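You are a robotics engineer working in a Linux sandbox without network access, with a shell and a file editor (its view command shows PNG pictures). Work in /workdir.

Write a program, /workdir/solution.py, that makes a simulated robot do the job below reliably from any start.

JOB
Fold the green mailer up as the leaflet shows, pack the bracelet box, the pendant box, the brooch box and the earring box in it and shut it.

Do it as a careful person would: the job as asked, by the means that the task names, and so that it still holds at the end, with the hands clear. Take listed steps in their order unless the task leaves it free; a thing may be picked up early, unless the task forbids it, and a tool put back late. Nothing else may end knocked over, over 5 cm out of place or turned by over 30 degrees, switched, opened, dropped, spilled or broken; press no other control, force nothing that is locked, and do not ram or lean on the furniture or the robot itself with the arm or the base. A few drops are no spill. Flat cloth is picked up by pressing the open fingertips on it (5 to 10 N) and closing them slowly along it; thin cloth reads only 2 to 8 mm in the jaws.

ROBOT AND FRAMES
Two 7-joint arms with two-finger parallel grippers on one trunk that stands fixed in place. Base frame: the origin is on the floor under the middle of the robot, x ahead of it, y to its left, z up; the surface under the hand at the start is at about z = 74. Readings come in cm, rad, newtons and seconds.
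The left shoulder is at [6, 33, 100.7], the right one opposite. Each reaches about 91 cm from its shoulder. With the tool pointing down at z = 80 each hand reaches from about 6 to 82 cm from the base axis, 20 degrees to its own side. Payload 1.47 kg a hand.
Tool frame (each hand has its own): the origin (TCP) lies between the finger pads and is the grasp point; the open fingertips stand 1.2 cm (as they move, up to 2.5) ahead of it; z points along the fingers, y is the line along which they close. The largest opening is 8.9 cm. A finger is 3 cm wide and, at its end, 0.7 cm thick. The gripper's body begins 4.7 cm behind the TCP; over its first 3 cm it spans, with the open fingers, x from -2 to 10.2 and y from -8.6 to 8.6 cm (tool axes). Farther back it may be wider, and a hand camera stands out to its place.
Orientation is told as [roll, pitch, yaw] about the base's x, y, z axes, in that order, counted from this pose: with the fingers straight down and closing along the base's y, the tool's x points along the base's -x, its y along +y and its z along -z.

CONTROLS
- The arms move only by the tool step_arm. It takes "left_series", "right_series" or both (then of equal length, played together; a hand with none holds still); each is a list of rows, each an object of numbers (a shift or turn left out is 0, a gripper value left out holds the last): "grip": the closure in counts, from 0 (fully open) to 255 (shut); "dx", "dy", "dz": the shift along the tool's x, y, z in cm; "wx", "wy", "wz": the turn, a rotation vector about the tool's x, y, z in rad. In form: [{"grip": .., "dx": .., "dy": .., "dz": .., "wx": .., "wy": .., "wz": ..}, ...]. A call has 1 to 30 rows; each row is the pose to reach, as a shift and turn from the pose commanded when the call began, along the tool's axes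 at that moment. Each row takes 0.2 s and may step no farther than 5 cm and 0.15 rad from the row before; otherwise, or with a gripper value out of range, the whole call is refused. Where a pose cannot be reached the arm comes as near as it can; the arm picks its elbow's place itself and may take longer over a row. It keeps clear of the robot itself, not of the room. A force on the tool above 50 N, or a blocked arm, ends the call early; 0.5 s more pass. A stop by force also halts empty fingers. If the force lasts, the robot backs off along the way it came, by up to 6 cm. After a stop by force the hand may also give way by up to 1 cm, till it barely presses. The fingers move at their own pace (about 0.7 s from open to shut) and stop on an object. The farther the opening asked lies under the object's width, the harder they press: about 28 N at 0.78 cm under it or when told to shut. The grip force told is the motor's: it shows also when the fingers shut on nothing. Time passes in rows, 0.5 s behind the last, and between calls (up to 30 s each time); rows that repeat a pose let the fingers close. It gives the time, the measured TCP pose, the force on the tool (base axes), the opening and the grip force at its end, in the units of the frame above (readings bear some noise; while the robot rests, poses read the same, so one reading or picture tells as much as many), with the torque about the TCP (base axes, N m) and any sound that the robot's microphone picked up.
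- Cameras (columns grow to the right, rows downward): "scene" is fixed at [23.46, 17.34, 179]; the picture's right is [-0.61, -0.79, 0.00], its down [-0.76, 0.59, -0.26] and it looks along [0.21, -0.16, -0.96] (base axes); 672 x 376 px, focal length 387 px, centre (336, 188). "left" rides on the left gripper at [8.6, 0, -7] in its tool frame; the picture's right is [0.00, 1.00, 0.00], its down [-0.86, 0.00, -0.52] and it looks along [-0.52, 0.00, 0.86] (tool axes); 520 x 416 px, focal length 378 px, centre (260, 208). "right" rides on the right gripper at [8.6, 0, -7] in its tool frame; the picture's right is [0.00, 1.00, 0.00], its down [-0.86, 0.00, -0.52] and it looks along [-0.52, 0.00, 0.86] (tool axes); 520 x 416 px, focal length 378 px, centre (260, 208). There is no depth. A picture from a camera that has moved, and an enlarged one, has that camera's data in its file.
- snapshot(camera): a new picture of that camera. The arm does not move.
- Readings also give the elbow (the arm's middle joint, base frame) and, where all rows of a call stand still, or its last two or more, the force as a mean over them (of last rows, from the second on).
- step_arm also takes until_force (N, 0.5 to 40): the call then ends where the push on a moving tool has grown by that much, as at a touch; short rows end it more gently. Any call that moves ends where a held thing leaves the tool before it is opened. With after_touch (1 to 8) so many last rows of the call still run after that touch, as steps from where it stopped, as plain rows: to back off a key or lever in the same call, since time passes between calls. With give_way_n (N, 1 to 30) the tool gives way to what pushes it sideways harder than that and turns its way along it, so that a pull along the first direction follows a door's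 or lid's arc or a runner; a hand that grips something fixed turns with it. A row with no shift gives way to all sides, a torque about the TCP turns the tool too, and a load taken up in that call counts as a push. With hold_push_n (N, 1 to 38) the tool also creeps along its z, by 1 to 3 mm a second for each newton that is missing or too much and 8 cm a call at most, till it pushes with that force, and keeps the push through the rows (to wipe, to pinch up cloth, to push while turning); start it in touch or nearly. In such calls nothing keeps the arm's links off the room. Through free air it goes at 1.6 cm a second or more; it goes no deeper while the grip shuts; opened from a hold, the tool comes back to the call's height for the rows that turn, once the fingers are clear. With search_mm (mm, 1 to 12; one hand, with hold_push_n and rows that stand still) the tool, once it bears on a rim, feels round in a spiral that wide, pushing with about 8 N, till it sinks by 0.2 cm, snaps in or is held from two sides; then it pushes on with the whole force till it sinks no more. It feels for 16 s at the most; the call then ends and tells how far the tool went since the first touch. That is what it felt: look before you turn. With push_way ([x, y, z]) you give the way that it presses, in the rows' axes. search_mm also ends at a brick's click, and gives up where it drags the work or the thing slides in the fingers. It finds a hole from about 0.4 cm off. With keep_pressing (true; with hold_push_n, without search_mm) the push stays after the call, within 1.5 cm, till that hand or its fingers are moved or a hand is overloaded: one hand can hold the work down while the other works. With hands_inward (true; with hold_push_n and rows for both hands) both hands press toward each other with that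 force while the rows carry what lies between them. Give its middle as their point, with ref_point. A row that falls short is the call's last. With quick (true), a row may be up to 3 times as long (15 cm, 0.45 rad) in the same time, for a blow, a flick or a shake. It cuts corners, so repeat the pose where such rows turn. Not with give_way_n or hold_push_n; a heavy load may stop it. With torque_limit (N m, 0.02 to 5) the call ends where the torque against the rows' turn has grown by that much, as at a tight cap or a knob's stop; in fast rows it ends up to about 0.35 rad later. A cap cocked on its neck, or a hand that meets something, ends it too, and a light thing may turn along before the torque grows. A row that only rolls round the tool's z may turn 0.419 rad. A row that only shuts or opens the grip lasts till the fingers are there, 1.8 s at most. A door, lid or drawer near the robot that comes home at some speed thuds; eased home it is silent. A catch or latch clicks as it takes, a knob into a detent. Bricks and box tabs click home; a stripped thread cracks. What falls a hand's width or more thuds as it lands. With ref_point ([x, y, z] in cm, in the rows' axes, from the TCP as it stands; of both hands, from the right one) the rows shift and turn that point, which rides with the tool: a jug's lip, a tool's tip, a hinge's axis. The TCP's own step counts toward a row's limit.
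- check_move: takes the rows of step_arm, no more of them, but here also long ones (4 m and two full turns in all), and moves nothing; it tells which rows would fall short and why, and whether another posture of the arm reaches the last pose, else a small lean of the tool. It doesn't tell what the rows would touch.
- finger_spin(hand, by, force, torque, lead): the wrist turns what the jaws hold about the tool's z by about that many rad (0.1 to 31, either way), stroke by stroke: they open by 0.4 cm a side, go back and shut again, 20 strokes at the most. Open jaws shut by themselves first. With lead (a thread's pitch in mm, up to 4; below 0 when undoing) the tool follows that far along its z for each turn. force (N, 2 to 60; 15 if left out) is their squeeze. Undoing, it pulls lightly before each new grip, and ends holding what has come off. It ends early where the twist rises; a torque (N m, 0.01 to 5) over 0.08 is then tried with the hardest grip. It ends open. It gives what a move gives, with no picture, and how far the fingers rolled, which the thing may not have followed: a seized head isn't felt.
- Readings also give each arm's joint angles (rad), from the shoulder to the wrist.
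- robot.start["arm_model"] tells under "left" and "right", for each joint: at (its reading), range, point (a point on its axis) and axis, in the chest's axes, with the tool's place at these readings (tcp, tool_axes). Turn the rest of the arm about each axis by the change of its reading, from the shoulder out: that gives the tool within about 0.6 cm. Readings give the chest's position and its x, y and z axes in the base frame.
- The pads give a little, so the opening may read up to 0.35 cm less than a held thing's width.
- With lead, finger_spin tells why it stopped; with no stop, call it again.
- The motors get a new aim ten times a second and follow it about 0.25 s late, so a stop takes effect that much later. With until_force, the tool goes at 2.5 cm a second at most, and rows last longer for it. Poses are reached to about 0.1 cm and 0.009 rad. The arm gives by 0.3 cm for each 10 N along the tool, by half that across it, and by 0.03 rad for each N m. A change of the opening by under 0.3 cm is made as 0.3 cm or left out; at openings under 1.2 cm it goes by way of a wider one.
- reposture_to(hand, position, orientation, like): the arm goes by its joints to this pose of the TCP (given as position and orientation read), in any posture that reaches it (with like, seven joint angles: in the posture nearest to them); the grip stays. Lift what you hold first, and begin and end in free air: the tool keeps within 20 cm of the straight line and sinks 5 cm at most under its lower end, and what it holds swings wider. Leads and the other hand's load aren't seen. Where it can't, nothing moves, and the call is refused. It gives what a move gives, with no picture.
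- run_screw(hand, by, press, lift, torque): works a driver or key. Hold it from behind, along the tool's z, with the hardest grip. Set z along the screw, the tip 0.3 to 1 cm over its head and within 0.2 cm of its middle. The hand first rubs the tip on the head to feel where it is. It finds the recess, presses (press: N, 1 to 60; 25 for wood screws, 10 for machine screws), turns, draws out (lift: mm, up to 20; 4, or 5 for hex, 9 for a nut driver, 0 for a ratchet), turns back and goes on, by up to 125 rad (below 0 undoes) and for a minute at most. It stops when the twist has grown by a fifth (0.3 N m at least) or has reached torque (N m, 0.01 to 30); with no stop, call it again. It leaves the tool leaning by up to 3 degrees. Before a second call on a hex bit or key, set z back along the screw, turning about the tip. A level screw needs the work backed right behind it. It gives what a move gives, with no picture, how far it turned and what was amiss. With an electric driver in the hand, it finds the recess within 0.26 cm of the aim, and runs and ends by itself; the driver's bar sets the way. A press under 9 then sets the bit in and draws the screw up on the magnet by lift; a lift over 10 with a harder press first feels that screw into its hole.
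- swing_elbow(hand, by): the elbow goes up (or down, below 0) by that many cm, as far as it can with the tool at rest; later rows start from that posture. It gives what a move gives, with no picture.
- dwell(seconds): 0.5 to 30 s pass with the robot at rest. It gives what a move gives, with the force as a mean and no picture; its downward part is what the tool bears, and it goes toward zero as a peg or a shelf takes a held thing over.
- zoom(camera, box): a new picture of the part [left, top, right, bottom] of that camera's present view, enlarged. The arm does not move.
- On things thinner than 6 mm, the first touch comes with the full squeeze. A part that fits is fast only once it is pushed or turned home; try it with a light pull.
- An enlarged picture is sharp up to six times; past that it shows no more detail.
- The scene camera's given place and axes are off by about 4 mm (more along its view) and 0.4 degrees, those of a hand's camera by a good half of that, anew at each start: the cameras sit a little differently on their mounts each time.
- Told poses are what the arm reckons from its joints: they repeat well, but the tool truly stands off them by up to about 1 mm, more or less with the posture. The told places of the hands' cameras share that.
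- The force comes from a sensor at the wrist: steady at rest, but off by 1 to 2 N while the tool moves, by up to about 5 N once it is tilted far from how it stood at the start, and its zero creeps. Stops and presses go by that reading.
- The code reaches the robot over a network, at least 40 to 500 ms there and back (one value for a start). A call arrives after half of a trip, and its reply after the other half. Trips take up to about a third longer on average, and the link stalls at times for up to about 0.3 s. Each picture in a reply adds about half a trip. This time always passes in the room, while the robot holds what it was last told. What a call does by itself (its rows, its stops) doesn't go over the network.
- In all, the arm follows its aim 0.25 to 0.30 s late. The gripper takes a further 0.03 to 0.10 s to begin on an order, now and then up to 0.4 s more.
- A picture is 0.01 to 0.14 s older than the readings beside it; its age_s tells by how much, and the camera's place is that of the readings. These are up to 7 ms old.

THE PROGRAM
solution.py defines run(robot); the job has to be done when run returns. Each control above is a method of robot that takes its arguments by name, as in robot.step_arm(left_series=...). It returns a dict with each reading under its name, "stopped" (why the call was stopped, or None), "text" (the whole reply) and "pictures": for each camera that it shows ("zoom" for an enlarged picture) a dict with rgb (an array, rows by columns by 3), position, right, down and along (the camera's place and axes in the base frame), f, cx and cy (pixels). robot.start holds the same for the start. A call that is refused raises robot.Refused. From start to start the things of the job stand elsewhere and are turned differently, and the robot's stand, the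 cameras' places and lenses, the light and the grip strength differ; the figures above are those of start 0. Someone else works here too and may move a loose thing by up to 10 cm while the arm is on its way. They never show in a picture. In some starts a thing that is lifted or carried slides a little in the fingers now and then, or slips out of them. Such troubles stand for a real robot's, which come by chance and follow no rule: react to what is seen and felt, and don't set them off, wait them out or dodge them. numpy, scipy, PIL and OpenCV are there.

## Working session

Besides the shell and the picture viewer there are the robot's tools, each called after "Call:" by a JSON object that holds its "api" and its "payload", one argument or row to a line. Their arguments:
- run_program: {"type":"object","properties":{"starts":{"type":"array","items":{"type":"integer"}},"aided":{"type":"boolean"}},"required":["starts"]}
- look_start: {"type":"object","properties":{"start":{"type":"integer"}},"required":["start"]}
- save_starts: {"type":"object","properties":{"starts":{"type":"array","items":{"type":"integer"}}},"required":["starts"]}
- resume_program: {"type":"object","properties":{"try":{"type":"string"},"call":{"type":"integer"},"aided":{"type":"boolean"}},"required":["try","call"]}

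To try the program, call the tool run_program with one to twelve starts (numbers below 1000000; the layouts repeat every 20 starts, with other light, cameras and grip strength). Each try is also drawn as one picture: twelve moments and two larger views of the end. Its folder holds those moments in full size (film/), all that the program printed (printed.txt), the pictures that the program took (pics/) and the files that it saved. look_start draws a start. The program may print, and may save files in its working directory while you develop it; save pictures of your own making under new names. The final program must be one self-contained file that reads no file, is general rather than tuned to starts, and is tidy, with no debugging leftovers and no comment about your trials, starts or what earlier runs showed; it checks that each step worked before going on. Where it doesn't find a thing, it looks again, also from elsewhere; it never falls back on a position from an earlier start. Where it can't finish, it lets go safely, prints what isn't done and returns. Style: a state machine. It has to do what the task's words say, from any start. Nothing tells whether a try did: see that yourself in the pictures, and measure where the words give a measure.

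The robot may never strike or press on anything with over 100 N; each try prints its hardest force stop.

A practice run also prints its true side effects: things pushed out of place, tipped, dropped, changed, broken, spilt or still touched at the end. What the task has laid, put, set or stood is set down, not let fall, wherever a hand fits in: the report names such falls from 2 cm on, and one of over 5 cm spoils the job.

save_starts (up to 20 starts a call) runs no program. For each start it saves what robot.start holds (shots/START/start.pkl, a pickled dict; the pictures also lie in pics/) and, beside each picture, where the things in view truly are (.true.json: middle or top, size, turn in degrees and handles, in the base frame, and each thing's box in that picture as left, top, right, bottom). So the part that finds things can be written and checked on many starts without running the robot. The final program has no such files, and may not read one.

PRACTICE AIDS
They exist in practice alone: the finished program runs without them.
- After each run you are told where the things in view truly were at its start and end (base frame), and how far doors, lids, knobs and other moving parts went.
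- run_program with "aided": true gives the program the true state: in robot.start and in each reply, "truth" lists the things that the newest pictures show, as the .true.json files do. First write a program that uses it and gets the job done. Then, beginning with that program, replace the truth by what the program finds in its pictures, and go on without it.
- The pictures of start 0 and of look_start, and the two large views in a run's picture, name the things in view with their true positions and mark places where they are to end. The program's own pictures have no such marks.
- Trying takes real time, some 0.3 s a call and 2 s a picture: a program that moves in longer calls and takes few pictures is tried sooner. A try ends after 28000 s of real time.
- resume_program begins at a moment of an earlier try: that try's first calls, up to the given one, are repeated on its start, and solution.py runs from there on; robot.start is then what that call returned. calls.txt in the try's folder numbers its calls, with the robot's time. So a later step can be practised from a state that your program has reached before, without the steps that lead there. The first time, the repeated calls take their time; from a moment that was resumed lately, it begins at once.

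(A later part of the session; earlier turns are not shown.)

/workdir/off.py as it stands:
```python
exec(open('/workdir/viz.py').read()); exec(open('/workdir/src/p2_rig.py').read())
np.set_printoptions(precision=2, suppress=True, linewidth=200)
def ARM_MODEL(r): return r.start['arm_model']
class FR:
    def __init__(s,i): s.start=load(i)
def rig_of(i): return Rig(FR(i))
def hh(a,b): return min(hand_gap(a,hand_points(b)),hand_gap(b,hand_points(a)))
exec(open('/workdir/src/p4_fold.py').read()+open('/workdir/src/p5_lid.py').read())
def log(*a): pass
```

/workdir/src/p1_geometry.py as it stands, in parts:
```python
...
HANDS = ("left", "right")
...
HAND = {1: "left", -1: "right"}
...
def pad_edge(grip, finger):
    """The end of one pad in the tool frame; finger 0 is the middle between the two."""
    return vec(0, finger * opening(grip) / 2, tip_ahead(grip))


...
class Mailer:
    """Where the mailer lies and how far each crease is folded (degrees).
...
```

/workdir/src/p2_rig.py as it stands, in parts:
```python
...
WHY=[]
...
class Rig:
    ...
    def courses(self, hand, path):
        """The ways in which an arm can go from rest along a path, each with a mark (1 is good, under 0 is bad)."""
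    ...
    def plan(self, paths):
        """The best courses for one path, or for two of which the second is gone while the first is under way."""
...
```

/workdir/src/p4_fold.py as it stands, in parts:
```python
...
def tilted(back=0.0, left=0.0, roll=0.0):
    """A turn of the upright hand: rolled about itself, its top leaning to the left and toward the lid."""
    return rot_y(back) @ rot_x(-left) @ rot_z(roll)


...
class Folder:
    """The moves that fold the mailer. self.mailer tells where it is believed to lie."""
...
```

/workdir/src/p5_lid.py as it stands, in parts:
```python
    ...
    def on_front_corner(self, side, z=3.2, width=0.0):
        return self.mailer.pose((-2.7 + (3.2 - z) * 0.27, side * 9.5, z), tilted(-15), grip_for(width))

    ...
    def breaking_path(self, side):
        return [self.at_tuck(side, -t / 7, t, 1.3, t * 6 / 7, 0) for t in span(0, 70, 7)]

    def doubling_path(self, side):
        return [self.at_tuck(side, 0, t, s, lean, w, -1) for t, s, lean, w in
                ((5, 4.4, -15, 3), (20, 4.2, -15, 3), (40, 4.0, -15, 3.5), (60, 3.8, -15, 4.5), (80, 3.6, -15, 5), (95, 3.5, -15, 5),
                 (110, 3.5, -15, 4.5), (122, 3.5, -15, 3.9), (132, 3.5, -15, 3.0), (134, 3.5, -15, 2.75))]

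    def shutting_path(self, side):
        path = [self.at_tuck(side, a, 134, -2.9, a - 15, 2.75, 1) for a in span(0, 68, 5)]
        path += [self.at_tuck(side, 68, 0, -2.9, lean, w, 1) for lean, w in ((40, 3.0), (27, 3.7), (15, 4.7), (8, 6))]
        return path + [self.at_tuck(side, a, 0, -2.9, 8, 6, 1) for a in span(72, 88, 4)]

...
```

```bash
cd /workdir && cat src/p4_fold.py
```

```text
# ----------------------------------------------------------------------------- folding

def tilted(back=0.0, left=0.0, roll=0.0):
    """A turn of the upright hand: rolled about itself, its top leaning to the left and toward the lid."""
    return rot_y(back) @ rot_x(-left) @ rot_z(roll)


def span(first, last, pitch):
    return np.linspace(first, last, math.ceil(abs(last - first) / pitch) + 1)


class Folder:
    """The moves that fold the mailer. self.mailer tells where it is believed to lie."""

    def __init__(self, rig):
        self.rig, self.mailer, self.roll = rig, None, 1

    def local(self, hand, feature=None):
        pose = self.rig.pose(hand)
        return self.mailer.local(pose.point(pad_edge(self.rig.aims[hand].grip, 0) if feature is None else feature))

    def shift(self, hand, *shifts, step=2.0):
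        """Moves a hand from where it truly is by shifts in the mailer's frame."""
        self.rig.sync(hand)
        places = np.cumsum(shifts, axis=0) @ self.mailer.axes.T
        self.rig.go(hand, *[self.rig.aims[hand].moved(p) for p in places], step=step)
        self.rig.sync(hand)

    def hold_down(self, hand, pose, force):
        """Presses the mailer onto the table and keeps it so."""
        self.rig.come(hand, pose, 0.6)
        self.rig.push(hand, force, -UP, keep_pressing=True)

    def let_up(self, hand):
        self.shift(hand, UP * 1.5, step=0.5)
        self.rig.retire(hand)

    # The back crease is broken in from the front: the base is swung up while the back wall is held flat.

    def swung(self, side, angle, radius, lean, grip=OPEN, finger=1, off=0.0):
        """The lifting hand at the front wall while the base is swung up by an angle."""
        place = (WALL_X - radius * cos(angle) + off * sin(angle), 3.5 * side, radius * sin(angle) + off * cos(angle))
        return self.mailer.pose(place, tilted(-lean, 0, 90 * self.roll), grip, pad_edge(grip, finger * self.roll))

    def swing_paths(self, option):
        side, self.roll = option
        hold = self.mailer.pose((8.4, side, 0.6), tilted(0, -33 * side, 180), SHUT)
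        rows = ((0, 18, 3.5), (36, 17, 3.5), (0, 17, 20), (70, 14, 20), (80, 14, 10))
        carry = [self.carrying(self.mailer, side), self.carrying(self.goal, side), self.carrying(self.goal, side, wall=58)]
        return {HAND[-side]: [hold], HAND[side]: [self.swung(side, *row) for row in rows] + carry}

    def lift_edge(self, hand, outward, length, first, last, force, pitch=2.2):
        """Takes a panel's edge up along its arc by the friction of a pad that is pushed against it."""
        for start, end in zip(span(first, last, 32), span(first, last, 32)[1:]):
            pose, middle = self.rig.aims[hand], (start + end) / 2
            arc = [pose.moved(length * (outward * (cos(a) - cos(start)) + UP * (sin(a) - sin(start))))
                   for a in span(start, end, pitch)[1:]]
            self.rig.push(hand, force, -outward * cos(middle) - UP * sin(middle), arc)

    def lift_base(self, side):
        """Lifts the front edge far enough to leave it standing off the table."""
        rig, hand, inward = self.rig, HAND[side], self.mailer.axes[:, 0]
        rig.come(hand, self.swung(side, 0, 17.9, 3.5), 0.7)
        rig.go(hand, self.swung(side, 0, 17.9, 3.5, off=-0.08), step=0.3)
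        rig.push(hand, 10, inward, rows=10)
        self.mailer = self.mailer.shifted(self.local(hand, pad_edge(OPEN, self.roll))[0] + 11.52, 0)
        self.lift_edge(hand, -inward, 17.2, 0, 32, 10); st(rig,self.mailer,hand,'top')
        self.shift(hand, vec(-5, 0, 0))

    def scoop_front_wall(self, side):
        """Takes the raised edge on a pad and swings the base up until the wall lies between the fingers."""
        rig, hand, inward = self.rig, HAND[side], self.mailer.axes[:, 0]
        rig.go(hand, self.swung(side, 22, 21, 20), self.swung(side, 0, 18, 20, off=2.5))
        rig.go(hand, self.swung(side, 0, 17.8, 20, off=0.2), step=0.6)
        rig.push(hand, 4, inward, rows=12)
        self.lift_edge(hand, -inward, 17.2, 7, 47, 4)
        rig.go(hand, self.swung(side, 55, 14.8, 20), self.swung(side, 63, 14.3, 20), self.swung(side, 70, 14, 20), step=1.2)

    def crease_back(self, side):
        rig, hand = self.rig, HAND[side]
        rig.go(hand, *[self.swung(side, 70, 14, 20, grip) for grip in (50, 100, 150, 200, 230, SHUT, SHUT)])
        rig.go(hand, *[self.swung(side, a, 14, 90 - a, SHUT, 0, 0.15) for a in (74, 78, 82, 76, 70)])
        rig.go(hand, *[self.carrying(self.mailer, side, a) for a in (64, 58)])

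    def carrying(self, mailer, side, base=0.0, wall=70.0):
        """The hand that holds the front wall, with the base swung up by an angle."""
        hinge = vec(WALL_X - 2 * WALL_X * cos(base), 3.5 * side, 0.15 + 0.3 * cos(base) + 2 * WALL_X * sin(base))
        return mailer.pose(hinge + 2.7 * vec(-cos(wall), 0, sin(wall)), tilted(wall - 90, 0, 90 * self.roll), SHUT)

    def lay_and_square(self, side):
        """Lays the base down again, draws the mailer to its working place and lets go."""
        rig, hand, goal = self.rig, HAND[side], self.goal
        rig.go(hand, *[self.carrying(self.mailer, side, a) for a in span(52, 0, 7)])
        rig.go(hand, *[self.carrying(self.mailer.towards(goal, t), side) for t in span(0, 1, 0.07)])
        self.mailer = goal
        rig.go(hand, self.carrying(goal, side, wall=58))
        rig.go(hand, *[goal.pose((-7.3 - 0.5 * k, 3.5 * side, 2.6 - 0.3 * k), tilted(-32, 0, 90 * self.roll), grip, pad_edge(grip, self.roll))
                       for k, grip in enumerate((230, 190, 150, 110, 70))])
        self.shift(hand, vec(-2.5, 0, -0.3), vec(-0.5, 0, 4))
        rig.retire(hand)

    # A crease springs back by about 60 degrees, so the long walls are folded that far past upright.

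    def on_wall(self, end, y, angle, radius, back, left=0.0):
        """The shut hand with an edge of its tip on the outside of the front (-1) or back (1) wall."""
        place = (end * (WALL_X + radius * cos(angle) + 0.15 * sin(angle)), y, 0.15 + radius * sin(angle) - 0.15 * cos(angle))
        return self.mailer.pose(place, tilted(back, left, 90 * self.roll), SHUT, self.pressing_edge(end))

    def pressing_edge(self, end):
        return vec(0, end * self.roll * 0.7, tip_ahead(SHUT))

    def press_wall(self, hand, end, y, back, angle):
        """Presses a wall that is folded far over on, until its measured angle is the one asked."""
        rig, aim, reached = self.rig, 133.0, 133.0
        for _ in range(7):
            aim += min(10.0, angle - reached + 0.5)
            rig.go(hand, self.on_wall(end, y, aim, 5.1, back), step=0.3)
            x, _, z = self.local(hand, self.pressing_edge(end))
            reached = math.degrees(math.atan2(z - 0.15, end * x - WALL_X)) - 1.5
            log('   press',round(aim,1),round(reached,1),rig.force(hand)@self.mailer.axes); see(rig); log('     ',ang(),self.mailer.local(TRUTH['green mailer']['centre']))
            if reached > angle - 0.7 or np.linalg.norm(rig.force(hand)) > 34:
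                break
        rig.go(hand, *[self.on_wall(end, y, a, 5.1, back) for a in span(aim, 130, 5)])

    def on_flap(self, side):
        return self.mailer.pose((0, 18.3 * side, CARD + 0.3), tilted(0, 14 * side, -90 * side), 20)

    def back_wall_path(self, option):
        side, self.roll, lean = option

        def at(angle, radius):
            back, left = np.interp(angle, (60, 130), (-8, 8)), np.interp(angle, (50, 100), (lean * side, 0))
            return self.on_wall(1, -2.0 * side, angle, radius, back, left)
        start = self.mailer.folds["back"]
        path = [at(start, 23.8).moved(UP * -3.5)] + [at(a, 22.2).moved(UP * -2.5 * cos(a)) for a in span(start + 5, 60, 6)]
        path += [at(a, np.interp(a, (60, 90), (21, 19.5))) for a in span(68, 133, 6)]
        return path + [at(133, r) for r in (15, 10, 5.1)]

    def raise_back_wall(self, angle):
        rig = self.rig
        option = rig.choose([(s, r * s, lean) for lean in (0, 20, 38) for r in (-1, 1) for s in (1, -1)],
                            lambda o: {HAND[-o[0]]: [self.on_flap(-o[0])], HAND[o[0]]: self.back_wall_path(o)[::3]})
        side, hand, path = option[0], HAND[option[0]], self.back_wall_path(option)
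        self.hold_down(HAND[-side], self.on_flap(-side), 33)
        rig.come(hand, path[0])
        rig.go(hand, path[0], step=1.5); st(rig,self.mailer,hand,'hook')
        rig.go(hand, *path[1:6]); st(rig,self.mailer,hand,'o1')
        rig.go(hand, *path[6:-3]); st(rig,self.mailer,hand,'over')
        rig.go(hand, *path[-3:], step=2.5); st(rig,self.mailer,hand,'down')
        self.press_wall(hand, 1, -2.0 * side, 8, angle)
        rig.go(hand, *path[:-16:-1])
        rig.retire(hand); st(rig,self.mailer,hand,'BACK')
        self.let_up(HAND[-side])

    def front_wall_path(self, option):
        side, self.roll = option

        def at(angle, radius=5.1):
            return self.on_wall(-1, -3.5 * side, angle, radius, np.interp(angle, (40, 110), (-32, -18)))
        return [at(10, 8.5)] + [at(a) for a in span(14, 133, 8)]

    def raise_front_wall(self, angle):
        rig = self.rig
        option = rig.choose([(s, r * s) for r in (-1, 1) for s in (1, -1)],
                            lambda o: {HAND[-o[0]]: [self.on_flap(-o[0])], HAND[o[0]]: self.front_wall_path(o)[::4]})
        side, hand, path = option[0], HAND[option[0]], self.front_wall_path(option)
        self.hold_down(HAND[-side], self.on_flap(-side), 33)
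        rig.come(hand, path[0])
        rig.go(hand, *path, step=1.5); st(rig,self.mailer,hand,'over')
        self.press_wall(hand, -1, -3.5 * side, -18, angle)
        rig.go(hand, *path[:-9:-1])
        self.shift(hand, vec(-1.5, 0, 0))
        rig.retire(hand); st(rig,self.mailer,hand,'FRONT')
        self.let_up(HAND[-side])

    def break_back_crease(self):
        rig = self.rig
        option = rig.choose([(s, r * s) for r in (-1, 1) for s in (1, -1)], self.swing_paths)
        side, hold = option[0], self.swing_paths(option)[HAND[-option[0]]][0]; F=HAND[side]
        self.hold_down(HAND[-side], hold, 28)
        self.lift_base(side); st(rig,self.mailer,F,'lifted')
        if tfolds()['back']<1: raise Trouble('no lift')
        self.scoop_front_wall(side); st(rig,self.mailer,F,'scooped')
        self.crease_back(side); st(rig,self.mailer,F,'creased')
        self.let_up(HAND[-side]); st(rig,self.mailer,F,'up')
        self.lay_and_square(side); st(rig,self.mailer,F,'laid')

    # The ears are pushed at their feet, where the push does not bend the wall that they hang on.

    def on_base(self, side):
        """The shut hand of one side with its tip on the base."""
        return self.mailer.pose((-0.7, 3.0 * side, CARD + 0.25), tilted(-4, 14 * side), SHUT)

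    def ear_path(self, end, side, angle=150.0):
        def at(a):
            radius = np.interp(a, (30, 90), (4.2, 4.8)) if a <= 90 else 1.9 / sin(a)
            x = WALL_X - radius * sin(a) + 0.15 * cos(a) + (1.45 if a <= 90 else -1.45)
            y = 9.49 + radius * cos(a) + 0.15 * sin(a) + 0.33
            back = np.interp(a, (60, 140), (0, -12)) if end > 0 else 0
            return self.mailer.pose((end * x, side * y, 1.15 - back / 40), tilted(back, 50 * side), SHUT)
        outward = self.mailer.axes[:, 1] * side
        return [at(-40).moved(outward * 4), at(-40)] + [at(a) for a in (*span(-25, 90, 12), *span(110, angle, 10))]

    def fold_ears(self, side):
        rig, hand = self.rig, HAND[side]
        hold, paths = self.on_base(-side), [self.ear_path(end, side) for end in (-1, 1)]
        rig.choose([0], lambda _: {HAND[-side]: [hold], hand: paths[0][::5] + paths[1][::5]})
        self.hold_down(HAND[-side], hold, 30)
        rig.come(hand, paths[0][0])
        for path in paths:
            outward = self.mailer.axes[:, 1] * side
            rig.go(hand, path[0].moved(UP * 2), *path[:8], step=1.5); st(rig,self.mailer,hand,'e1')
            rig.go(hand, *path[8:13], step=1.5); st(rig,self.mailer,hand,'e2')
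            rig.go(hand, *path[13:], step=1.0); st(rig,self.mailer,hand,'e3')
            rig.go(hand, path[12], path[12].moved(outward * 8 + UP * 2), step=2.0); st(rig,self.mailer,hand,'e4')
        rig.retire(hand)
        self.let_up(HAND[-side])

    # A side flap is lifted, stood up and rolled over by the inner finger; the outer finger then backs the wall.

    def at_flap(self, side, y, z, lean, width=8.9, back=0.0, finger=1, x=-0.3):
        """The hand at a side flap, placed by the pad of its outer (1) or inner (-1) finger."""
        grip = grip_for(width)
        return self.mailer.pose((x, y * side, z), tilted(back, lean * side), grip, pad_edge(grip, finger * side))

    def raising_path(self, side):
        """From under the flap's edge to the top of the upright outer wall."""
        path = [self.at_flap(side, y, z, 25, x=0) for y, z in ((21.3, 0.5), (21.1, 1.6), (20.5, 2.7), (19.5, 3.7), (18.2, 4.8))]
        return path + [self.at_flap(side, WALL_Y + r * cos(a), 0.15 + r * sin(a), 25, 8.9, -a / 11) for a, r in
                       ((40, 9.0), (52, 8.5), (62, 8.1), (72, 7.8), (81, 7.5), (89, 7.25))]

    def rolling_path(self, side):
        path = [self.at_flap(side, y, z, lean, width, -8, finger) for y, z, lean, width, finger in
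                ((9.2, 7.3, 25, 8.9, 1), (8.3, 7.2, 23, 8.2, 1), (7.4, 7.0, 21, 6.5, 1), (6.6, 6.8, 19, 4.5, 1), (5.8, 6.9, 16, 2.5, 1),
                 (5.8, 6.9, 16, 0, 1), (5.6, 6.9, -5, 0, 1), (5.5, 7.0, -5, 2, -1), (5.5, 7.0, -5, 4, -1), (5.5, 7.0, -5, 6, -1))]
        return path + [self.at_flap(side, 9.3 - r * sin(a), 6.3 + r * cos(a), lean, width, -8, -1) for a, r, lean, width in
                       ((84, 3.8, 15, 6.0), (86, 3.8, 15, 4.7), (96, 3.8, 12, 4.6), (111, 3.8, 8, 4.4), (127, 4.1, 3, 4.1), (142, 4.7, 0, 3.7),
                        (151, 5.4, 0, 3.4), (158, 5.8, 0, 3.0))]

    def on_side_wall(self, side, y, z, width, x=-0.3):
        return self.mailer.pose((x, side * y, z), tilted(-8), grip_for(width))

    def pinch_ears(self, side):
        """Takes both ears of one side by their tips; pressed down, they draw the long walls upright."""
        rig, hand = self.rig, HAND[side]
        rig.go(hand, self.on_side_wall(side, 9.6, 11.5, 3.6, 0), self.on_side_wall(side, 9.6, 7.5, 3.6, 0))
        rig.go(hand, *[self.on_side_wall(side, y, 1.55, w, 0.25) for y, w in ((9.6, 3.6), (9.6, 2.4), (9.5, 1.2), (9.45, 0), (9.45, 0))], step=1.5)
        rig.grip(hand, SHUT); st(rig,self.mailer,hand,'pinch')

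    def draw_to(self, hand, goal):
        """Slides the mailer, which the hand grips, to another place."""
        rig, pose = self.rig, self.rig.aims[hand]
        turn = goal.axes @ self.mailer.axes.T
        rig.go(hand, Pose(goal.world(self.mailer.local(pose.p)), turn @ pose.axes, pose.grip), step=1.5)
        self.mailer = goal; st(rig,self.mailer,hand,'drawn')

    def raise_flap(self, side):
        """The hand that pinches the far ears lifts the mailer, so that a pad gets under the flap's edge."""
        rig, hand, outward = self.rig, HAND[side], self.mailer.axes[:, 1] * side
        path = self.raising_path(side)
        rig.come(hand, path[0].moved(outward * 2), 1.0)
        rig.move({hand: [path[0].moved(outward * 2)], HAND[-side]: [rig.aims[HAND[-side]].moved(UP * 1.9)]}, step=0.5); st(rig,self.mailer,hand,'lifted',side)
        rig.go(hand, path[0], step=0.7); st(rig,self.mailer,hand,'under',side)
        rig.shift(HAND[-side], UP * -1.9, step=0.6); st(rig,self.mailer,hand,'lowered',side)
        rig.go(hand, *path[1:5], step=1.0); st(rig,self.mailer,hand,'r5',side)
        rig.go(hand, *path[5:], step=1.0); st(rig,self.mailer,hand,'raised',side)
        if abs(tfolds()['front ear',side]-90)>5: raise Trouble('no lift')

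    def roll_side(self, side):
        rig, hand = self.rig, HAND[side]
        path = self.rolling_path(side)
        for k in ((0,10),(10,18)):
            rig.go(hand, *path[k[0]:k[1]], step=1.0); st(rig,self.mailer,hand,'p%d'%k[1],side)
        rig.go(hand, *[self.on_side_wall(side, y, z, w) for y, z, w in ((8.95, 0.8, 2.2), (9.3, 0.9, 1.5), (9.5, 1.05, 0), (9.5, 1.1, 0))], step=0.5)
        rig.grip(hand, SHUT); st(rig,self.mailer,hand,'clamp')

    def press_ridge(self, side):
        rig, hand = self.rig, HAND[side]
        rig.grip(hand, grip_for(3)); st(rig,self.mailer,hand,'open')
        rig.go(hand, self.on_side_wall(side, 9.5, 7.6, 3), self.on_side_wall(side, 9.5, 7.6, 0), self.on_side_wall(side, 9.5, 7.1, 0), step=1.5)
        rig.push(hand, 18, -UP); st(rig,self.mailer,hand,'ridge')
        if 'click' not in rig.reply['text'] and tfolds()['top',side]<80: raise Trouble('no click')
        rig.go(hand, self.on_side_wall(side, 9.5, 7.8, 0), step=1)

    def flap_paths(self, side):
        return self.raising_path(side)[::3] + self.rolling_path(side)[::4]

    def fold_sides(self, side):
        rig, first, second = self.rig, HAND[side], HAND[-side]
        rig.choose([0], lambda _: {second: [self.on_side_wall(-side, 10, 2, 0)], first: self.raising_path(side)[::3] + [self.on_side_wall(side, 10, 2, 0)]})
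        rig.come(second, self.on_side_wall(-side, 9.6, 8.5, 3.6, 0))
        self.pinch_ears(-side)
        self.raise_flap(side)
        path = self.raising_path(side)
        rig.go(first, *path[:3:-1]); st(rig,self.mailer,first,'back',side)
        self.shift(first, vec(0, 2 * side, 0), UP * 8)
        self.pinch_ears(side)
        rig.grip(second, grip_for(3.6))
        self.shift(second, UP * 6)
        rig.retire(second)
        self.draw_to(first, Mailer(44, 12 * side, 0, TABLE))
        rig.choose([0], lambda _: {second: self.flap_paths(-side)})
        self.raise_flap(-side)
        rig.push(first, 20, -UP, rows=20, keep_pressing=True); st(rig,self.mailer,first,'pinch2')
        self.roll_side(-side)
        self.press_ridge(-side)
        rig.grip(first, grip_for(3))
        self.shift(first, UP * 11)
        rig.retire(first)
        rig.go(second, self.on_side_wall(-side, 9.5, 7.6, 4), self.on_side_wall(-side, 9.5, 2.6, 4), self.on_side_wall(-side, 9.5, 2.6, 0), step=1.5)
        rig.grip(second, SHUT); st(rig,self.mailer,second,'clamp')
        self.draw_to(second, Mailer(44, 0, 0, TABLE))
        rig.push(second, 15, -UP, keep_pressing=True)
        path = self.raising_path(side)[1:]
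        rig.choose([0], lambda _: {first: path[::3] + self.rolling_path(side)[::4]})
        rig.come(first, path[0].moved(self.mailer.axes[:, 1] * side * 1.5))
        rig.go(first, *path); st(rig,self.mailer,first,'raised',side)
        self.roll_side(side)
        self.press_ridge(side)
        rig.retire(first)
        rig.grip(second, grip_for(4)); st(rig,self.mailer,second,'open')
        self.shift(second, UP * 6)
        rig.retire(second)
```

```bash
cd /workdir && cat src/p5_lid.py src/dev.py t4.py t5.py; cat src/e8.py src/e9.py
```

```text
    # The lid stands upright on the back wall; its wings are pushed round like the ears.

    def on_front_corner(self, side, z=3.2, width=0.0):
        return self.mailer.pose((-2.7 + (3.2 - z) * 0.27, side * 9.5, z), tilted(-15), grip_for(width))

    def clamp_tray(self, side):
        rig, hand = self.rig, HAND[side]
        rig.come(hand, self.on_front_corner(side, 7, 3.5), 1)
        rig.go(hand, self.on_front_corner(side, 7, 3.5), self.on_front_corner(side, 3.2, 3.5), self.on_front_corner(side), step=1.5)
        rig.grip(hand, SHUT); st(rig,self.mailer,hand,'clamp')
        rig.shift(hand, UP * -0.2)

    def free_tray(self, side):
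        rig, hand = self.rig, HAND[side]
        rig.grip(hand, grip_for(3.0))
        rig.go(hand, self.on_front_corner(side, 8, 3.0), step=1.5)
        rig.retire(hand)

    def wing_path(self, side):
        outward = self.mailer.axes[:, 1] * side
        places = [(9.6, 13.0), (7.3, 13.0), (5.5, 13.0), (4.0, 12.5), (2.9, 11.6), (2.2, 10.3), (2.1, 9.0), (2.2, 8.0),
                  (2.4, 7.0), (2.7, 6.2), (3.0, 5.5)]
        path = [self.mailer.pose((x, side * y, 11.2), tilted(np.interp(y, (6, 11), (-12, 0)), 50 * side), SHUT) for x, y in places]
        return [path[0].moved(outward * 3)] + path

    def fold_wing(self, side):
        rig, hand, path = self.rig, HAND[side], self.wing_path(side)
        rig.choose([0], lambda _: {HAND[-side]: [self.on_front_corner(-side)], hand: path[::3]})
        self.clamp_tray(-side)
        rig.come(hand, path[0])
        for k in range(0,12,3):
            rig.go(hand, *path[k:k+3], step=1.2); st(rig,self.mailer,hand,'w%d'%k)
        rig.go(hand, path[7], path[6].moved(self.mailer.axes[:, 1] * side * 7), step=2); st(rig,self.mailer,hand,'out')
        rig.retire(hand)

    # The tuck flap is broken in between the fingers, then held doubled over while the lid swings down.

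    def at_tuck(self, side, lid, tuck, along, lean, width, finger=0):
        """The hand with its tip (0), rear pad (1) or front pad (-1) on the tuck flap, or on the lid where along is below 0."""
        corner = vec(WALL_X - LID * sin(lid), 2.5 * side, LID_HINGE + LID * cos(lid))
        angle, grip = lid + (tuck if along > 0 else 0), grip_for(width)
        place = corner + along * vec(-sin(angle), 0, cos(angle)) + abs(finger) * CARD / 2 * vec(cos(angle), 0, sin(angle))
        return self.mailer.pose(place, tilted(-lean, 0, -90 * side), grip, pad_edge(grip, finger * side))

    def breaking_path(self, side):
        return [self.at_tuck(side, -t / 7, t, 1.3, t * 6 / 7, 0) for t in span(0, 70, 7)]

    def doubling_path(self, side):
        return [self.at_tuck(side, 0, t, s, lean, w, -1) for t, s, lean, w in
                ((5, 4.4, -15, 3), (20, 4.2, -15, 3), (40, 4.0, -15, 3.5), (60, 3.8, -15, 4.5), (80, 3.6, -15, 5), (95, 3.5, -15, 5),
                 (110, 3.5, -15, 4.5), (122, 3.5, -15, 3.9), (132, 3.5, -15, 3.0), (134, 3.5, -15, 2.75))]

    def shutting_path(self, side):
        path = [self.at_tuck(side, a, 134, -2.9, a - 15, 2.75, 1) for a in span(0, 68, 5)]
        path += [self.at_tuck(side, 68, 0, -2.9, lean, w, 1) for lean, w in ((40, 3.0), (27, 3.7), (15, 4.7), (8, 6))]
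        return path + [self.at_tuck(side, a, 0, -2.9, 8, 6, 1) for a in span(72, 88, 4)]

    def shut_lid(self, side):
        rig, hand = self.rig, HAND[side]
        breaking, doubling, shutting = self.breaking_path(side), self.doubling_path(side), self.shutting_path(side)
        rig.choose([0], lambda _: {hand: breaking[::3] + doubling[::4] + shutting[::4]})
        first = breaking[0].with_grip(grip_for(5))
        rig.come(hand, first, 5)
        rig.go(hand, first, first.with_grip(SHUT), step=1.5)
        rig.grip(hand, SHUT); st(rig,self.mailer,hand,'gripped')
        rig.go(hand, *breaking[1:6]); st(rig,self.mailer,hand,'b1')
        rig.go(hand, *breaking[6:]); st(rig,self.mailer,hand,'b2')
        rig.go(hand, *breaking[:3:-1])
        rig.grip(hand, grip_for(3)); st(rig,self.mailer,hand,'let go')
        rig.shift(hand, rig.aims[hand].axes[:, 2] * -5.5)
        rig.go(hand, doubling[0].moved(UP * 2.5))
        for k in range(0,10,2):
            rig.go(hand, *doubling[k:k+2], step=1.0); st(rig,self.mailer,hand,'d%d'%k)
        self.free_tray(-side); st(rig,self.mailer,hand,'free')
        for k in range(0,len(shutting),3):
            rig.go(hand, *shutting[k:k+3], step=1.0); st(rig,self.mailer,hand,'s%d'%k,side)
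        rig.push(hand, 10, -UP); st(rig,self.mailer,hand,'pressed',side)
        self.let_up(hand); st(rig,self.mailer,hand,'end',side)


np.set_printoptions(precision=2, suppress=True, linewidth=200)
LOG=open('log.txt','w')
def log(*a): print(*a,file=LOG,flush=True); print(*a,file=TR,flush=True)
TRUTH={}; FRESH=set(); TRACE=[]; TX=open('texts.txt','w'); TR=open('trace.txt','w')
def ARM_MODEL(robot):
    return robot.start.get('arm_model') or ARMS_SAVED
def note(r):
    new={t['name']:t for t in r.get('truth',[]) or []}
    TRUTH.update(new)
    if 'green mailer' not in new: return
    FRESH.clear(); FRESH.update(new)
    ax=rot_z(new['green mailer']['yaw']+90); c=np.array(new['green mailer']['centre'])
    flat=c[2]<74.35
    def put(k,v):
        if tname(k) not in new and flat: TRUTH[tname(k)]={'now':v}; FRESH.add(tname(k))
    def up(k,end):
        a=np.array(new[tname(k)]['axis'])@ax*k[1]*end; return math.degrees(math.atan2(a[2],end*a[0]))
    for s in (1,-1):
        for w,end in (('front',-1),('back',1)):
            if tname((w+' ear',s)) in new: put(w,up((w+' ear',s),end))
        if tname(('top',s)) in new:
            p=(np.array(new[tname(('top',s))]['pivot'])-c)@ax; put(('outer',s),math.degrees(math.atan2(p[2],s*p[1]-9.83)))
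    for s in (1,-1):
        if tname(('wing',s)) in new and tname('back') in TRUTH: put('lid',wrap(up(('wing',s),1)-TRUTH[tname('back')]['now']))
_call=Rig.call
def _c(self,name,**a):
    r=_call(self,name,**a); note(r)
    print(r['text'],file=TX,flush=True)
    if 'out of reach' in r['text']: log('   SHORT',[l for l in r['text'].split('\n') if 'out of reach' in l][0][40:200])
    if TRACE:
        m=TRACE[0].mailer
        for h in HANDS:
            if m is not None and (h+'_series' in a or a.get('hand')==h):
                p=self.pose(h); print('     ',name,h[0],len(a.get(h+'_series',[])),m.local(p.point(pad_edge(p.grip,0))),'F',self.force(h)@m.axes,'w%.2f'%self.width(h),{k:np.round(v,2) for k,v in a.items() if k in('hold_push_n','until_force','push_way')},file=TR,flush=True)
    if 'click' in r['text'] or 'thud' in r['text']: log('   SOUND',[l for l in r['text'].split('\n') if 'click' in l or 'thud' in l],[k for k in r if 'sound' in k])
    if r.get('stopped'): log('   STOP',name,r['stopped'][:110])
    return r
Rig.call=_c
NAMES={'front':'front wall','back':'back wall','lid':'lid','tuck':'tuck flap','front ear':'front ear','back ear':'back ear','outer':'outer wall','top':'wall top','inner':'inner wall','wing':'lid wing'}
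def tname(k): return 'green mailer '+(NAMES[k] if isinstance(k,str) else HAND[k[1]]+' '+NAMES[k[0]])
def tfolds(): return {k:TRUTH[tname(k)]['now'] for k in PANELS if k!='base' and tname(k) in TRUTH}
def short(k): return k[:2] if isinstance(k,str) else HAND[k[1]][0].upper()+''.join(w[0] for w in k[0].split())
def ang(least=1.5): return ' '.join('%s%s%.1f'%(short(k),'=' if tname(k) in FRESH else '~',v) for k,v in tfolds().items() if abs(v)>least)
def tmailer():
    t=TRUTH['green mailer']; return Mailer(t['centre'][0],t['centre'][1],wrap(t['yaw']+90),74.,tfolds())
def see(rig,cam='scene'):
    r=rig.robot.snapshot(camera=cam); note(r); return r
def st(rig,m,h,tag='',f=0,look=True):
    if look:
        see(rig); keep=set(FRESH); r=see(rig,h); FRESH.update(keep|{t['name'] for t in r.get('truth',[])})
    p=rig.pose(h); t=TRUTH['green mailer']
    log(tag,h[0],'t%.0f'%rig.reply['time_s'],m.local(p.point(pad_edge(p.grip,f))),'F',rig.force(h)@m.axes,'w%.2f'%rig.width(h),'|',m.local(t['centre']),'%.1f'%wrap(t['yaw']+90-m.yaw),ang())
ARMS_SAVED={"left": {"at": [0.67858, -0.31538, -0.26128, 2.10853, -0.08221, 1.33902, -2.69322], "range": [[-3.05433, 3.05433], [-2.02458, 2.05949], [-3.05433, 3.05433], [-0.05236, 3.15905], [-3.05433, 3.05433], [-1.65806, 3.10669], [-3.05433, 3.05433]], "point": [[6.0, 33.0, 0.0], [6.0, 33.0, 0.0], [-1.07, 38.7, 27.85], [3.53, 36.73, 29.43], [35.44, 22.08, 29.08], [35.44, 22.08, 29.08], [42.29, 18.78, 19.38]], "axis": [[0.0, 0.0, -1.0], [0.6277, 0.7784, 0.0], [0.2415, -0.1947, -0.9507], [0.4152, 0.9062, -0.0801], [-0.877, 0.4221, 0.2296], [0.4337, 0.9011, -0.0002], [0.0, 0.0002, 1.0]], "slides": [False, False, False, False, False, False, False], "tcp": [42.29, 18.78, 4.4], "tool_axes": [[-1.0, 0.0001, 0.0], [0.0001, 1.0, -0.0002], [0.0, -0.0002, -1.0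]]}, "right": {"at": [1.39731, -0.5517, -0.79203, 2.04151, -0.3831, 1.51268, -2.43264], "range": [[-3.05433, 3.05433], [-2.02458, 2.05949], [-3.05433, 3.05433], [-0.05236, 3.15905], [-3.05433, 3.05433], [-1.65806, 3.10669], [-3.05433, 3.05433]], "point": [[6.0, -33.0, 0.0], [6.0, -33.0, 0.0], [3.35, -48.13, 24.95], [7.57, -45.68, 26.89], [35.73, -25.35, 32.07], [35.73, -25.35, 32.07], [41.5, -20.4, 22.37]], "axis": [[0.0, 0.0, 1.0], [-0.985, 0.1726, 0.0], [-0.0905, -0.5162, 0.8517], [-0.5872, 0.7183, 0.3731], [0.7579, 0.6498, -0.0582], [-0.6509, 0.7592, -0.0002], [0.0, -0.0002, -1.0]], "slides": [False, False, False, False, False, False, False], "tcp": [41.5, -20.41, 7.39], "tool_axes": [[-1.0, 0.0003, 0.0], [0.0003, 1.0, -0.0002], [0.0, -0.0002, -1.0]]}}
exec(open('/workdir/off.py').read())
rig=rig_of(13); f=Folder(rig)
def best(hand,path,n=1):
    WHY.clear(); cs=rig.courses(hand,path)
    o=sorted(range(len(cs)),key=lambda i:-cs[i].mark)[:n]
    for i in o: print('   ',hand,round(cs[i].mark,2),np.minimum(WHY[i],2),cs[i].start)
    if not cs: print('    none')
for side in (1,-1):
  for x,y,yaw in ((44,0,0),(44,8,0),(44,8,12),(44,14,0),(50,8,12)):
    f.mailer=Mailer(x,-side*y,yaw*side,74.); print(side,x,y,yaw)
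    best(HAND[side],f.flap_paths(side)); best(HAND[-side],[f.on_base(-side), f.on_side_wall(-side, 10, 2, 0)])
exec(open('/workdir/off.py').read())
rig=rig_of(13); f=Folder(rig)
for h in HANDS: rig.reply[h+'_joint angles']=list(rig.rest[h])
TRAY={'front':90,'back':90,**{(n,s):90 for n in('front ear','back ear','outer','top','inner') for s in(1,-1)}}
for x in (42,46,50):
  for y in (-6,0,4):
    f.mailer=Mailer(x,y,0,74.,TRAY); row=[]
    for side in (1,-1):
        row.append(rig.plan({HAND[-side]:[f.on_front_corner(-side)],HAND[side]:f.wing_path(side)[::3]})[0])
        row.append(rig.plan({HAND[-side]:[f.on_front_corner(-side)],HAND[side]:f.breaking_path(side)[::3]+f.doubling_path(side)[::4]+f.shutting_path(side)[::4]})[0])
    print(x,y,np.array(row))
f.mailer=m=Mailer(44,0,0,74.,TRAY); side=-1; H=f.on_front_corner(1)
print('hh',np.array([hh(H,p) for p in f.wing_path(side)[::2]+f.breaking_path(side)[::2]+f.doubling_path(side)[::3]]))
ims=[]; c=cam((44,-70,90),(44,0,86),700)
for fo,p in (({'lid':-10,'tuck':70},f.breaking_path(side)[-1]),({'tuck':28},f.doubling_path(side)[1]),({'tuck':134},f.doubling_path(side)[-1]),({'tuck':134,'lid':68},f.shutting_path(side)[14]),({'tuck':105,'lid':68},f.shutting_path(side)[17]),({'tuck':90,'lid':88},f.shutting_path(side)[-1])):
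    mm=m.folded({**fo,('wing',1):90,('wing',-1):90}); ims.append(render(c,mm,[p])[20:,60:-20]); print(round(hand_gap(p,mm.points()),2),end=' ')
save('a',ims,3)
def run(robot):
    note(robot.start); rig=Rig(robot); f=Folder(rig); TRACE.append(f); see(rig); m=f.mailer=tmailer()
    try:
        f.fold_sides(-1); st(rig,f.mailer,'left','end'); f.mailer=tmailer()
    except Trouble as t: log('TROUBLE',t)
def run(robot):
    note(robot.start); rig=Rig(robot); f=Folder(rig); TRACE.append(f); see(rig); m=f.mailer=tmailer()
    try:
        rig.aims['right'].grip=SHUT
        rig.choose([0], lambda _: {'left': f.flap_paths(1)})
        f.roll_side(1,False); f.press_ridge(1)
    except Trouble as t: log('TROUBLE',t)
```

```bash
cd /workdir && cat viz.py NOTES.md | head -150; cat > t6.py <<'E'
exec(open('/workdir/off.py').read())
rig=rig_of(13); f=Folder(rig)
for h in HANDS: rig.reply[h+'_joint angles']=list(rig.rest[h])
TRAY={'front':90,'back':90,**{(n,s):90 for n in('front ear','back ear','outer','top','inner') for s in(1,-1)}}
def best(hand,path,n=1,tag=''):
    WHY.clear(); cs=rig.courses(hand,path)
    o=sorted(range(len(cs)),key=lambda i:-cs[i].mark)[:n]
    for i in o: print('   ',tag,hand,round(cs[i].mark,2),np.minimum(WHY[i],2),cs[i].start)
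    if not cs: print('    none',tag)
side=-1
for x,y in ((42,-6),(44,0),(40,-8)):
    f.mailer=Mailer(x,y,0,74.,TRAY); print(x,y)
    best('right',f.breaking_path(side)[::3],tag='break')
    best('right',f.doubling_path(side)[::4],tag='double')
    best('right',f.shutting_path(side)[::4],tag='shut')
    best('right',f.breaking_path(side)[::3]+f.doubling_path(side)[::4]+f.shutting_path(side)[::4],tag='all')
    print(rig.plan({HAND[-side]:[f.on_front_corner(-side)],HAND[side]:f.breaking_path(side)[::3]+f.doubling_path(side)[::4]+f.shutting_path(side)[::4]})[0])
E
python3 t6.py
```

```text
import numpy as np, cv2, json, pickle
exec(open('/workdir/src/p1_geometry.py').read())
def cam(eye,at,f=700,w=520,h=416):
    eye=np.array(eye,float);a=unit(np.array(at,float)-eye);r=unit(np.cross(a,UP));d=np.cross(a,r)
    return dict(position=eye,along=a,right=r,down=d,f=f,cx=w/2,cy=h/2,rgb=np.full((h,w,3),235,np.uint8))
def proj(pic,P):
    d=np.asarray(P,float)-np.array(pic['position']); z=d@np.array(pic['along'])
    return np.stack([pic['cx']+pic['f']*(d@np.array(pic['right']))/z, pic['cy']+pic['f']*(d@np.array(pic['down']))/z],-1),z
FACES=[[0,1,3,2],[4,5,7,6],[0,1,5,4],[2,3,7,6],[0,2,6,4],[1,3,7,5]]
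CORN=np.array([[x,y,z] for x in(-1,1) for y in(-1,1) for z in(-1,1)],float)
def polys(m,poses):
    out=[]
    if m is not None:
        for n,p in PANELS.items(): out.append((m.world(m.on(n,[(x,y,0) for x,y in p[3]])),(70,150,80)))
    for k,pose in enumerate(poses):
        s=HandShape.at(pose.grip)
        for c,a,h in zip(s.centres,s.axes,s.halves):
            P=pose.p+(c+(CORN*h)@a.T)@pose.axes.T
            for f in FACES: out.append((P[f],(200,120,120) if k==0 else (120,140,220)))
    return out
def render(pic,m,poses,text=''):
    im=pic['rgb'].copy();h,w=im.shape[:2];zb=np.full((h,w),1e9)
    v,u=np.mgrid[:h,:w];rays=pic['along']+((u-pic['cx'])/pic['f'])[...,None]*pic['right']+((v-pic['cy'])/pic['f'])[...,None]*pic['down']
    for P,col in polys(m,poses):
        uv,z=proj(pic,P)
        if z.min()<1: continue
        n=unit(np.cross(P[1]-P[0],P[-1]-P[0]));mk=np.zeros((h,w),np.uint8);q=np.round(uv).astype(np.int32)
        cv2.fillPoly(mk,[q],1);cv2.polylines(mk,[q],True,2);i=np.nonzero(mk)
        t=((P[0]-pic['position'])@n)/(rays[i]@n+1e-9);t=np.clip(t,z.min(),z.max());ok=t<zb[i]+.02;j=(i[0][ok],i[1][ok]);zb[j]=t[ok]
        sh=.6+.4*abs(n@unit(vec(.3,.5,.8)));im[j]=(np.array(col)*sh*np.where(mk[j]==2,.55,1)[:,None]).astype(np.uint8)
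    cv2.putText(im,text,(4,14),0,.45,(0,0,0));return im
def arms_of(start):
    return {h:ArmModel(start['arm_model'][h],np.array(start['chest position']),start['chest axes']) for h in HANDS}
def load(i): return pickle.load(open(f'/workdir/shots/{i}/start.pkl','rb'))
def truth(i):
    T={}
    for c in ['scene','left','right']:
        for t in json.load(open(f'/workdir/shots/{i}/pics/000_{c}.true.json'))['things']: T[t['name']]=t
    return T
def true_mailer(i):
    t=truth(i)['green mailer'];return Mailer(t['centre'][0],t['centre'][1],t['yaw']+90,74.)
def save(name,ims,cols):
    ims=list(ims)
    while len(ims)%cols: ims.append(ims[0]*0)
    cv2.imwrite('/workdir/v/'+name+'.png',np.vstack([np.hstack(ims[i:i+cols]) for i in range(0,len(ims),cols)])[...,::-1])
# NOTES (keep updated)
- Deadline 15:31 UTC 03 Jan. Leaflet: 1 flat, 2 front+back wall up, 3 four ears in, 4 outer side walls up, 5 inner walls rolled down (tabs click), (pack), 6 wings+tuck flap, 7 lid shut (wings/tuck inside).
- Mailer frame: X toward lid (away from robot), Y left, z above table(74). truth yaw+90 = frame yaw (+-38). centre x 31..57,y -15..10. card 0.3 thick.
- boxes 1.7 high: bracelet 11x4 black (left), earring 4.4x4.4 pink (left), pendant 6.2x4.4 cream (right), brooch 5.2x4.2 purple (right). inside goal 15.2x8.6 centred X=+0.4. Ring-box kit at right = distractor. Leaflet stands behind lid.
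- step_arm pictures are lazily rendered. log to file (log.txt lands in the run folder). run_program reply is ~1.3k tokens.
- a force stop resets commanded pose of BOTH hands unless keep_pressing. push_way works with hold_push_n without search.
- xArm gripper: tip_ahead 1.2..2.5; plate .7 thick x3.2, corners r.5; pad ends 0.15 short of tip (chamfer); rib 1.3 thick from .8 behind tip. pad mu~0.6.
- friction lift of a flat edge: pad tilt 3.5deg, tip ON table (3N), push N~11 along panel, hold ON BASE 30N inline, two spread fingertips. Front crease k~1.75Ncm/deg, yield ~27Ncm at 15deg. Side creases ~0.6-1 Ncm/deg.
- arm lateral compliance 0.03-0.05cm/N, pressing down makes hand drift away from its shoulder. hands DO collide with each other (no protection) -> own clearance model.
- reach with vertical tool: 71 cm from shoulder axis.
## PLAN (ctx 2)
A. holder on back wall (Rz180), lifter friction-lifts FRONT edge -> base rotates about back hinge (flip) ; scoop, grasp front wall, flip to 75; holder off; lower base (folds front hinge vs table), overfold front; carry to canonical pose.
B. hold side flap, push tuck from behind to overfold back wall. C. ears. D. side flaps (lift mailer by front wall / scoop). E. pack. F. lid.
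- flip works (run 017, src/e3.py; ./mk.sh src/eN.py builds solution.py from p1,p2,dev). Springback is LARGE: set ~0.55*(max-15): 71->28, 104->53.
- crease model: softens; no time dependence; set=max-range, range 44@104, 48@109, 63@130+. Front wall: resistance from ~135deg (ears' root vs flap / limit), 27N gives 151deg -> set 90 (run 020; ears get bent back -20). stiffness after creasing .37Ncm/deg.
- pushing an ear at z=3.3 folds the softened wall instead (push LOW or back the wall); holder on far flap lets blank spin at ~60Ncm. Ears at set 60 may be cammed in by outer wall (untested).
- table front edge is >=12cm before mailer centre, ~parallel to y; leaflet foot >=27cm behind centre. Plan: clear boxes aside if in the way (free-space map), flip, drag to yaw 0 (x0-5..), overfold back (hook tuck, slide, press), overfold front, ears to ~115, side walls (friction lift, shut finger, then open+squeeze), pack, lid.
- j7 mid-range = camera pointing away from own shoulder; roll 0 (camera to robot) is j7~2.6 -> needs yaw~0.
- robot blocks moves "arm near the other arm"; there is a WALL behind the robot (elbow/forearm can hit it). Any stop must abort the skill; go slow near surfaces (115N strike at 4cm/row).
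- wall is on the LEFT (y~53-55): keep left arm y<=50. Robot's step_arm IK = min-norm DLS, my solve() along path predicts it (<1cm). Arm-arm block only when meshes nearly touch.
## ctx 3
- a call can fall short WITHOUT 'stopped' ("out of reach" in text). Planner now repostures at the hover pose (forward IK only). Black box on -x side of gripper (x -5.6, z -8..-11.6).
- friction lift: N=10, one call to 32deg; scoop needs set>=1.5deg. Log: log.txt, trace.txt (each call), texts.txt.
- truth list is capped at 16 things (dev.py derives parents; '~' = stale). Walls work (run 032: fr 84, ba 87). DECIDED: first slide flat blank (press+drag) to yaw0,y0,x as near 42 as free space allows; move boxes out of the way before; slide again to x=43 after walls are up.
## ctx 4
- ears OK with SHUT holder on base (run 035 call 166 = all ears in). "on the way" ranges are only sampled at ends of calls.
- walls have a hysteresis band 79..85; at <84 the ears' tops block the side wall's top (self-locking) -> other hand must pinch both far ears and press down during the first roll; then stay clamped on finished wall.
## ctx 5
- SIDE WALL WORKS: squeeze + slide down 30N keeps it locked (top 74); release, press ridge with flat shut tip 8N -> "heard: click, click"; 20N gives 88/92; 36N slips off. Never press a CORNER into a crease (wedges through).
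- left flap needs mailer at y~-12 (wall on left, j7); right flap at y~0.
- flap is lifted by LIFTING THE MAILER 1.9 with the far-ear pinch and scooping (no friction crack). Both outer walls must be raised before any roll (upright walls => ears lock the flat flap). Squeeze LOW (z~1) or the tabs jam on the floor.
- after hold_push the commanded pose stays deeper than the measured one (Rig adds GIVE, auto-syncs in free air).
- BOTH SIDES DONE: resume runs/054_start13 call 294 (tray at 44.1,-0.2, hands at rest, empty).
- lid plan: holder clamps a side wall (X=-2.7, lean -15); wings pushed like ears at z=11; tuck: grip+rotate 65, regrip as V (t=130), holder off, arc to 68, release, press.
42 -6
    break right -0.26 [ 0.   2.   2.   2.   1.2  0.9  2.   2.  -0.2] [ 0.2   0.02  0.33  1.89 -0.01  1.23  2.11]
    double right 0.96 [2.  2.  2.  2.  1.2 1.6 2.  2.  1.9] [0.18 0.29 0.33 1.54 0.03 1.56 2.07]
    shut right 0.23 [1.1 2.  2.  2.  1.  1.5 2.  1.4 0.3] [-0.3   0.3   0.91  1.64 -0.09  1.53  2.19]
    all right -0.26 [ 0.   2.   2.   2.   1.1  0.5  2.   2.  -0.2] [ 0.2   0.02  0.33  1.89 -0.01  1.23  2.11]
-0.1863375942877516
44 0
    break right -0.92 [ 0.   2.   2.   2.   1.2 -0.3  2.   2.  -0.9] [ 0.3   0.2   0.34  1.68 -0.07  1.27  2.23]
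    double right 0.95 [2.  2.  2.  2.  1.2 1.6 2.  2.  1.8] [ 0.29  0.48  0.34  1.28 -0.01  1.62  2.18]
    shut right -0.46 [ 0.   2.   2.   2.   1.2 -0.3  2.   2.  -0.4] [0.29 0.39 0.33 1.41 0.03 1.58 2.19]
    all right -0.92 [ 0.   2.   2.   2.   1.2 -0.3  2.   2.  -0.9] [ 0.3   0.2   0.34  1.68 -0.07  1.27  2.23]
-0.9113600691742337
40 -8
    break right 0.15 [1.2 2.  2.  2.  0.7 1.6 2.  2.  0.2] [-0.11 -0.09  0.6   2.    0.05  1.22  2.05]
    double right 0.97 [2.  2.  2.  2.  1.2 1.7 2.  2.  2. ] [0.15 0.19 0.33 1.67 0.06 1.53 2.04]
    shut right 0.62 [0.7 2.  1.8 2.  0.7 1.4 2.  2.  0.9] [-0.11  0.13  0.61  1.76  0.05  1.5   2.06]
    all right 0.05 [0.7 2.  1.6 2.  0.6 1.4 2.  1.9 0.1] [-0.39 -0.11  0.87  1.99  0.09  1.22  2.01]
0.15297954881860454
```

```bash
cd /workdir && python3 - <<'E'
import re
s=open('src/p5_lid.py').read()
s=s.replace("tilted(-lean, 0, -90 * side), grip, pad_edge(grip, finger * side))","tilted(-lean, 0, 90 * self.roll), grip, pad_edge(grip, -finger * self.roll))")
open('src/p5_lid.py','w').write(s)
E
cat > t6.py <<'E'
exec(open('/workdir/off.py').read())
rig=rig_of(13); f=Folder(rig)
for h in HANDS: rig.reply[h+'_joint angles']=list(rig.rest[h])
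TRAY={'front':90,'back':90,**{(n,s):90 for n in('front ear','back ear','outer','top','inner') for s in(1,-1)}}
def best(hand,path,n=1,tag=''):
    WHY.clear(); cs=rig.courses(hand,path)
    o=sorted(range(len(cs)),key=lambda i:-cs[i].mark)[:n]
    for i in o: print('   ',tag,hand,round(cs[i].mark,2),np.minimum(WHY[i],2),cs[i].start)
    if not cs: print('    none',tag)
for side in (-1,1):
 for f.roll in (1,-1):
  for x,y in ((44,0),(50,0),(44,6*side)):
    f.mailer=Mailer(x,y,0,74.,TRAY); print(side,f.roll,x,y)
    P=f.breaking_path(side)[::3]+f.doubling_path(side)[::4]+f.shutting_path(side)[::4]
    best(HAND[side],P,tag='all')
    H=f.on_front_corner(-side)
    print('   ',round(rig.plan({HAND[-side]:[H],HAND[side]:P[:7]})[0],2),np.array([hh(H,p) for p in P[:7]]))
E
python3 t6.py
```

```text
-1 1 44 0
    all right -0.92 [ 0.   2.   2.   2.   1.2 -0.3  2.   2.  -0.9] [ 0.3   0.2   0.34  1.68 -0.07  1.27  2.23]
    -0.91 [4.   4.   3.66 2.1  4.   4.   4.  ]
-1 1 50 0
    all right -1.31 [ 0.   2.   2.   2.   1.2 -0.4  2.   2.  -1.3] [ 0.51  0.37  0.05  1.43 -0.02  1.34  2.13]
    -1.34 [4.   4.   3.66 2.1  4.   4.   4.  ]
-1 1 44 -6
    all right -0.5 [ 0.   2.   2.   2.   1.2  0.6  2.   2.  -0.5] [ 0.19  0.08  0.34  1.82 -0.03  1.24  2.1 ]
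    -0.45 [4.   4.   3.66 2.1  4.   4.   4.  ]
-1 -1 44 0
    all right 0.89 [2.  2.  2.  2.  1.2 0.9 2.  2.  1.3] [ 0.3   0.2   0.34  1.68 -0.07  1.27 -0.91]
    -0.08 [ 4.    4.    1.82 -0.35  4.    4.    4.  ]
-1 -1 50 0
    all right 0.9 [2.  2.  2.  2.  1.2 0.9 2.  1.7 1.7] [-0.12  0.53  0.93  1.42 -0.42  1.4  -0.77]
    -0.08 [ 4.    4.    1.82 -0.35  4.    4.    4.  ]
-1 -1 44 -6
    all right 0.76 [2.  2.  2.  2.  1.2 0.8 2.  2.  1.2] [ 1.01  0.09 -0.53  1.82  0.05  1.24 -1.1 ]
    -0.08 [ 4.    4.    1.82 -0.35  4.    4.    4.  ]
1 1 44 0
    all left 0.89 [2.  2.  2.  2.  1.2 0.9 2.  2.  1.3] [ 0.3   0.2   0.34  1.69 -0.07  1.27 -0.91]
    -0.06 [ 4.    4.    1.82 -0.35  4.    4.    4.  ]
1 1 50 0
    all left 0.9 [2.  2.  2.  2.  1.2 0.9 2.  1.7 1.7] [-0.12  0.53  0.92  1.42 -0.42  1.4  -0.77]
    -0.07 [ 4.    4.    1.82 -0.35  4.    4.    4.  ]
1 1 44 6
    all left 0.76 [2.  2.  2.  2.  1.2 0.8 2.  2.  1.2] [ 1.02  0.09 -0.53  1.82  0.05  1.24 -1.1 ]
    -0.08 [ 4.    4.    1.82 -0.35  4.    4.    4.  ]
1 -1 44 0
    all left -0.92 [ 0.   0.6  2.   2.   1.2 -0.3  2.   2.  -0.9] [ 0.3   0.2   0.34  1.69 -0.07  1.27  2.23]
    -0.91 [4.   4.   3.66 2.1  4.   4.   4.  ]
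1 -1 50 0
    all left -1.31 [ 0.   2.   2.   2.   1.2 -0.4  2.   2.  -1.3] [ 0.51  0.37  0.05  1.43 -0.02  1.34  2.13]
    -1.35 [4.   4.   3.66 2.1  4.   4.   4.  ]
1 -1 44 6
    all left -0.5 [ 0.   2.   2.   2.   1.2  0.6  2.   2.  -0.5] [ 0.19  0.08  0.34  1.82 -0.03  1.24  2.1 ]
    -0.45 [4.   4.   3.66 2.1  4.   4.   4.  ]
```

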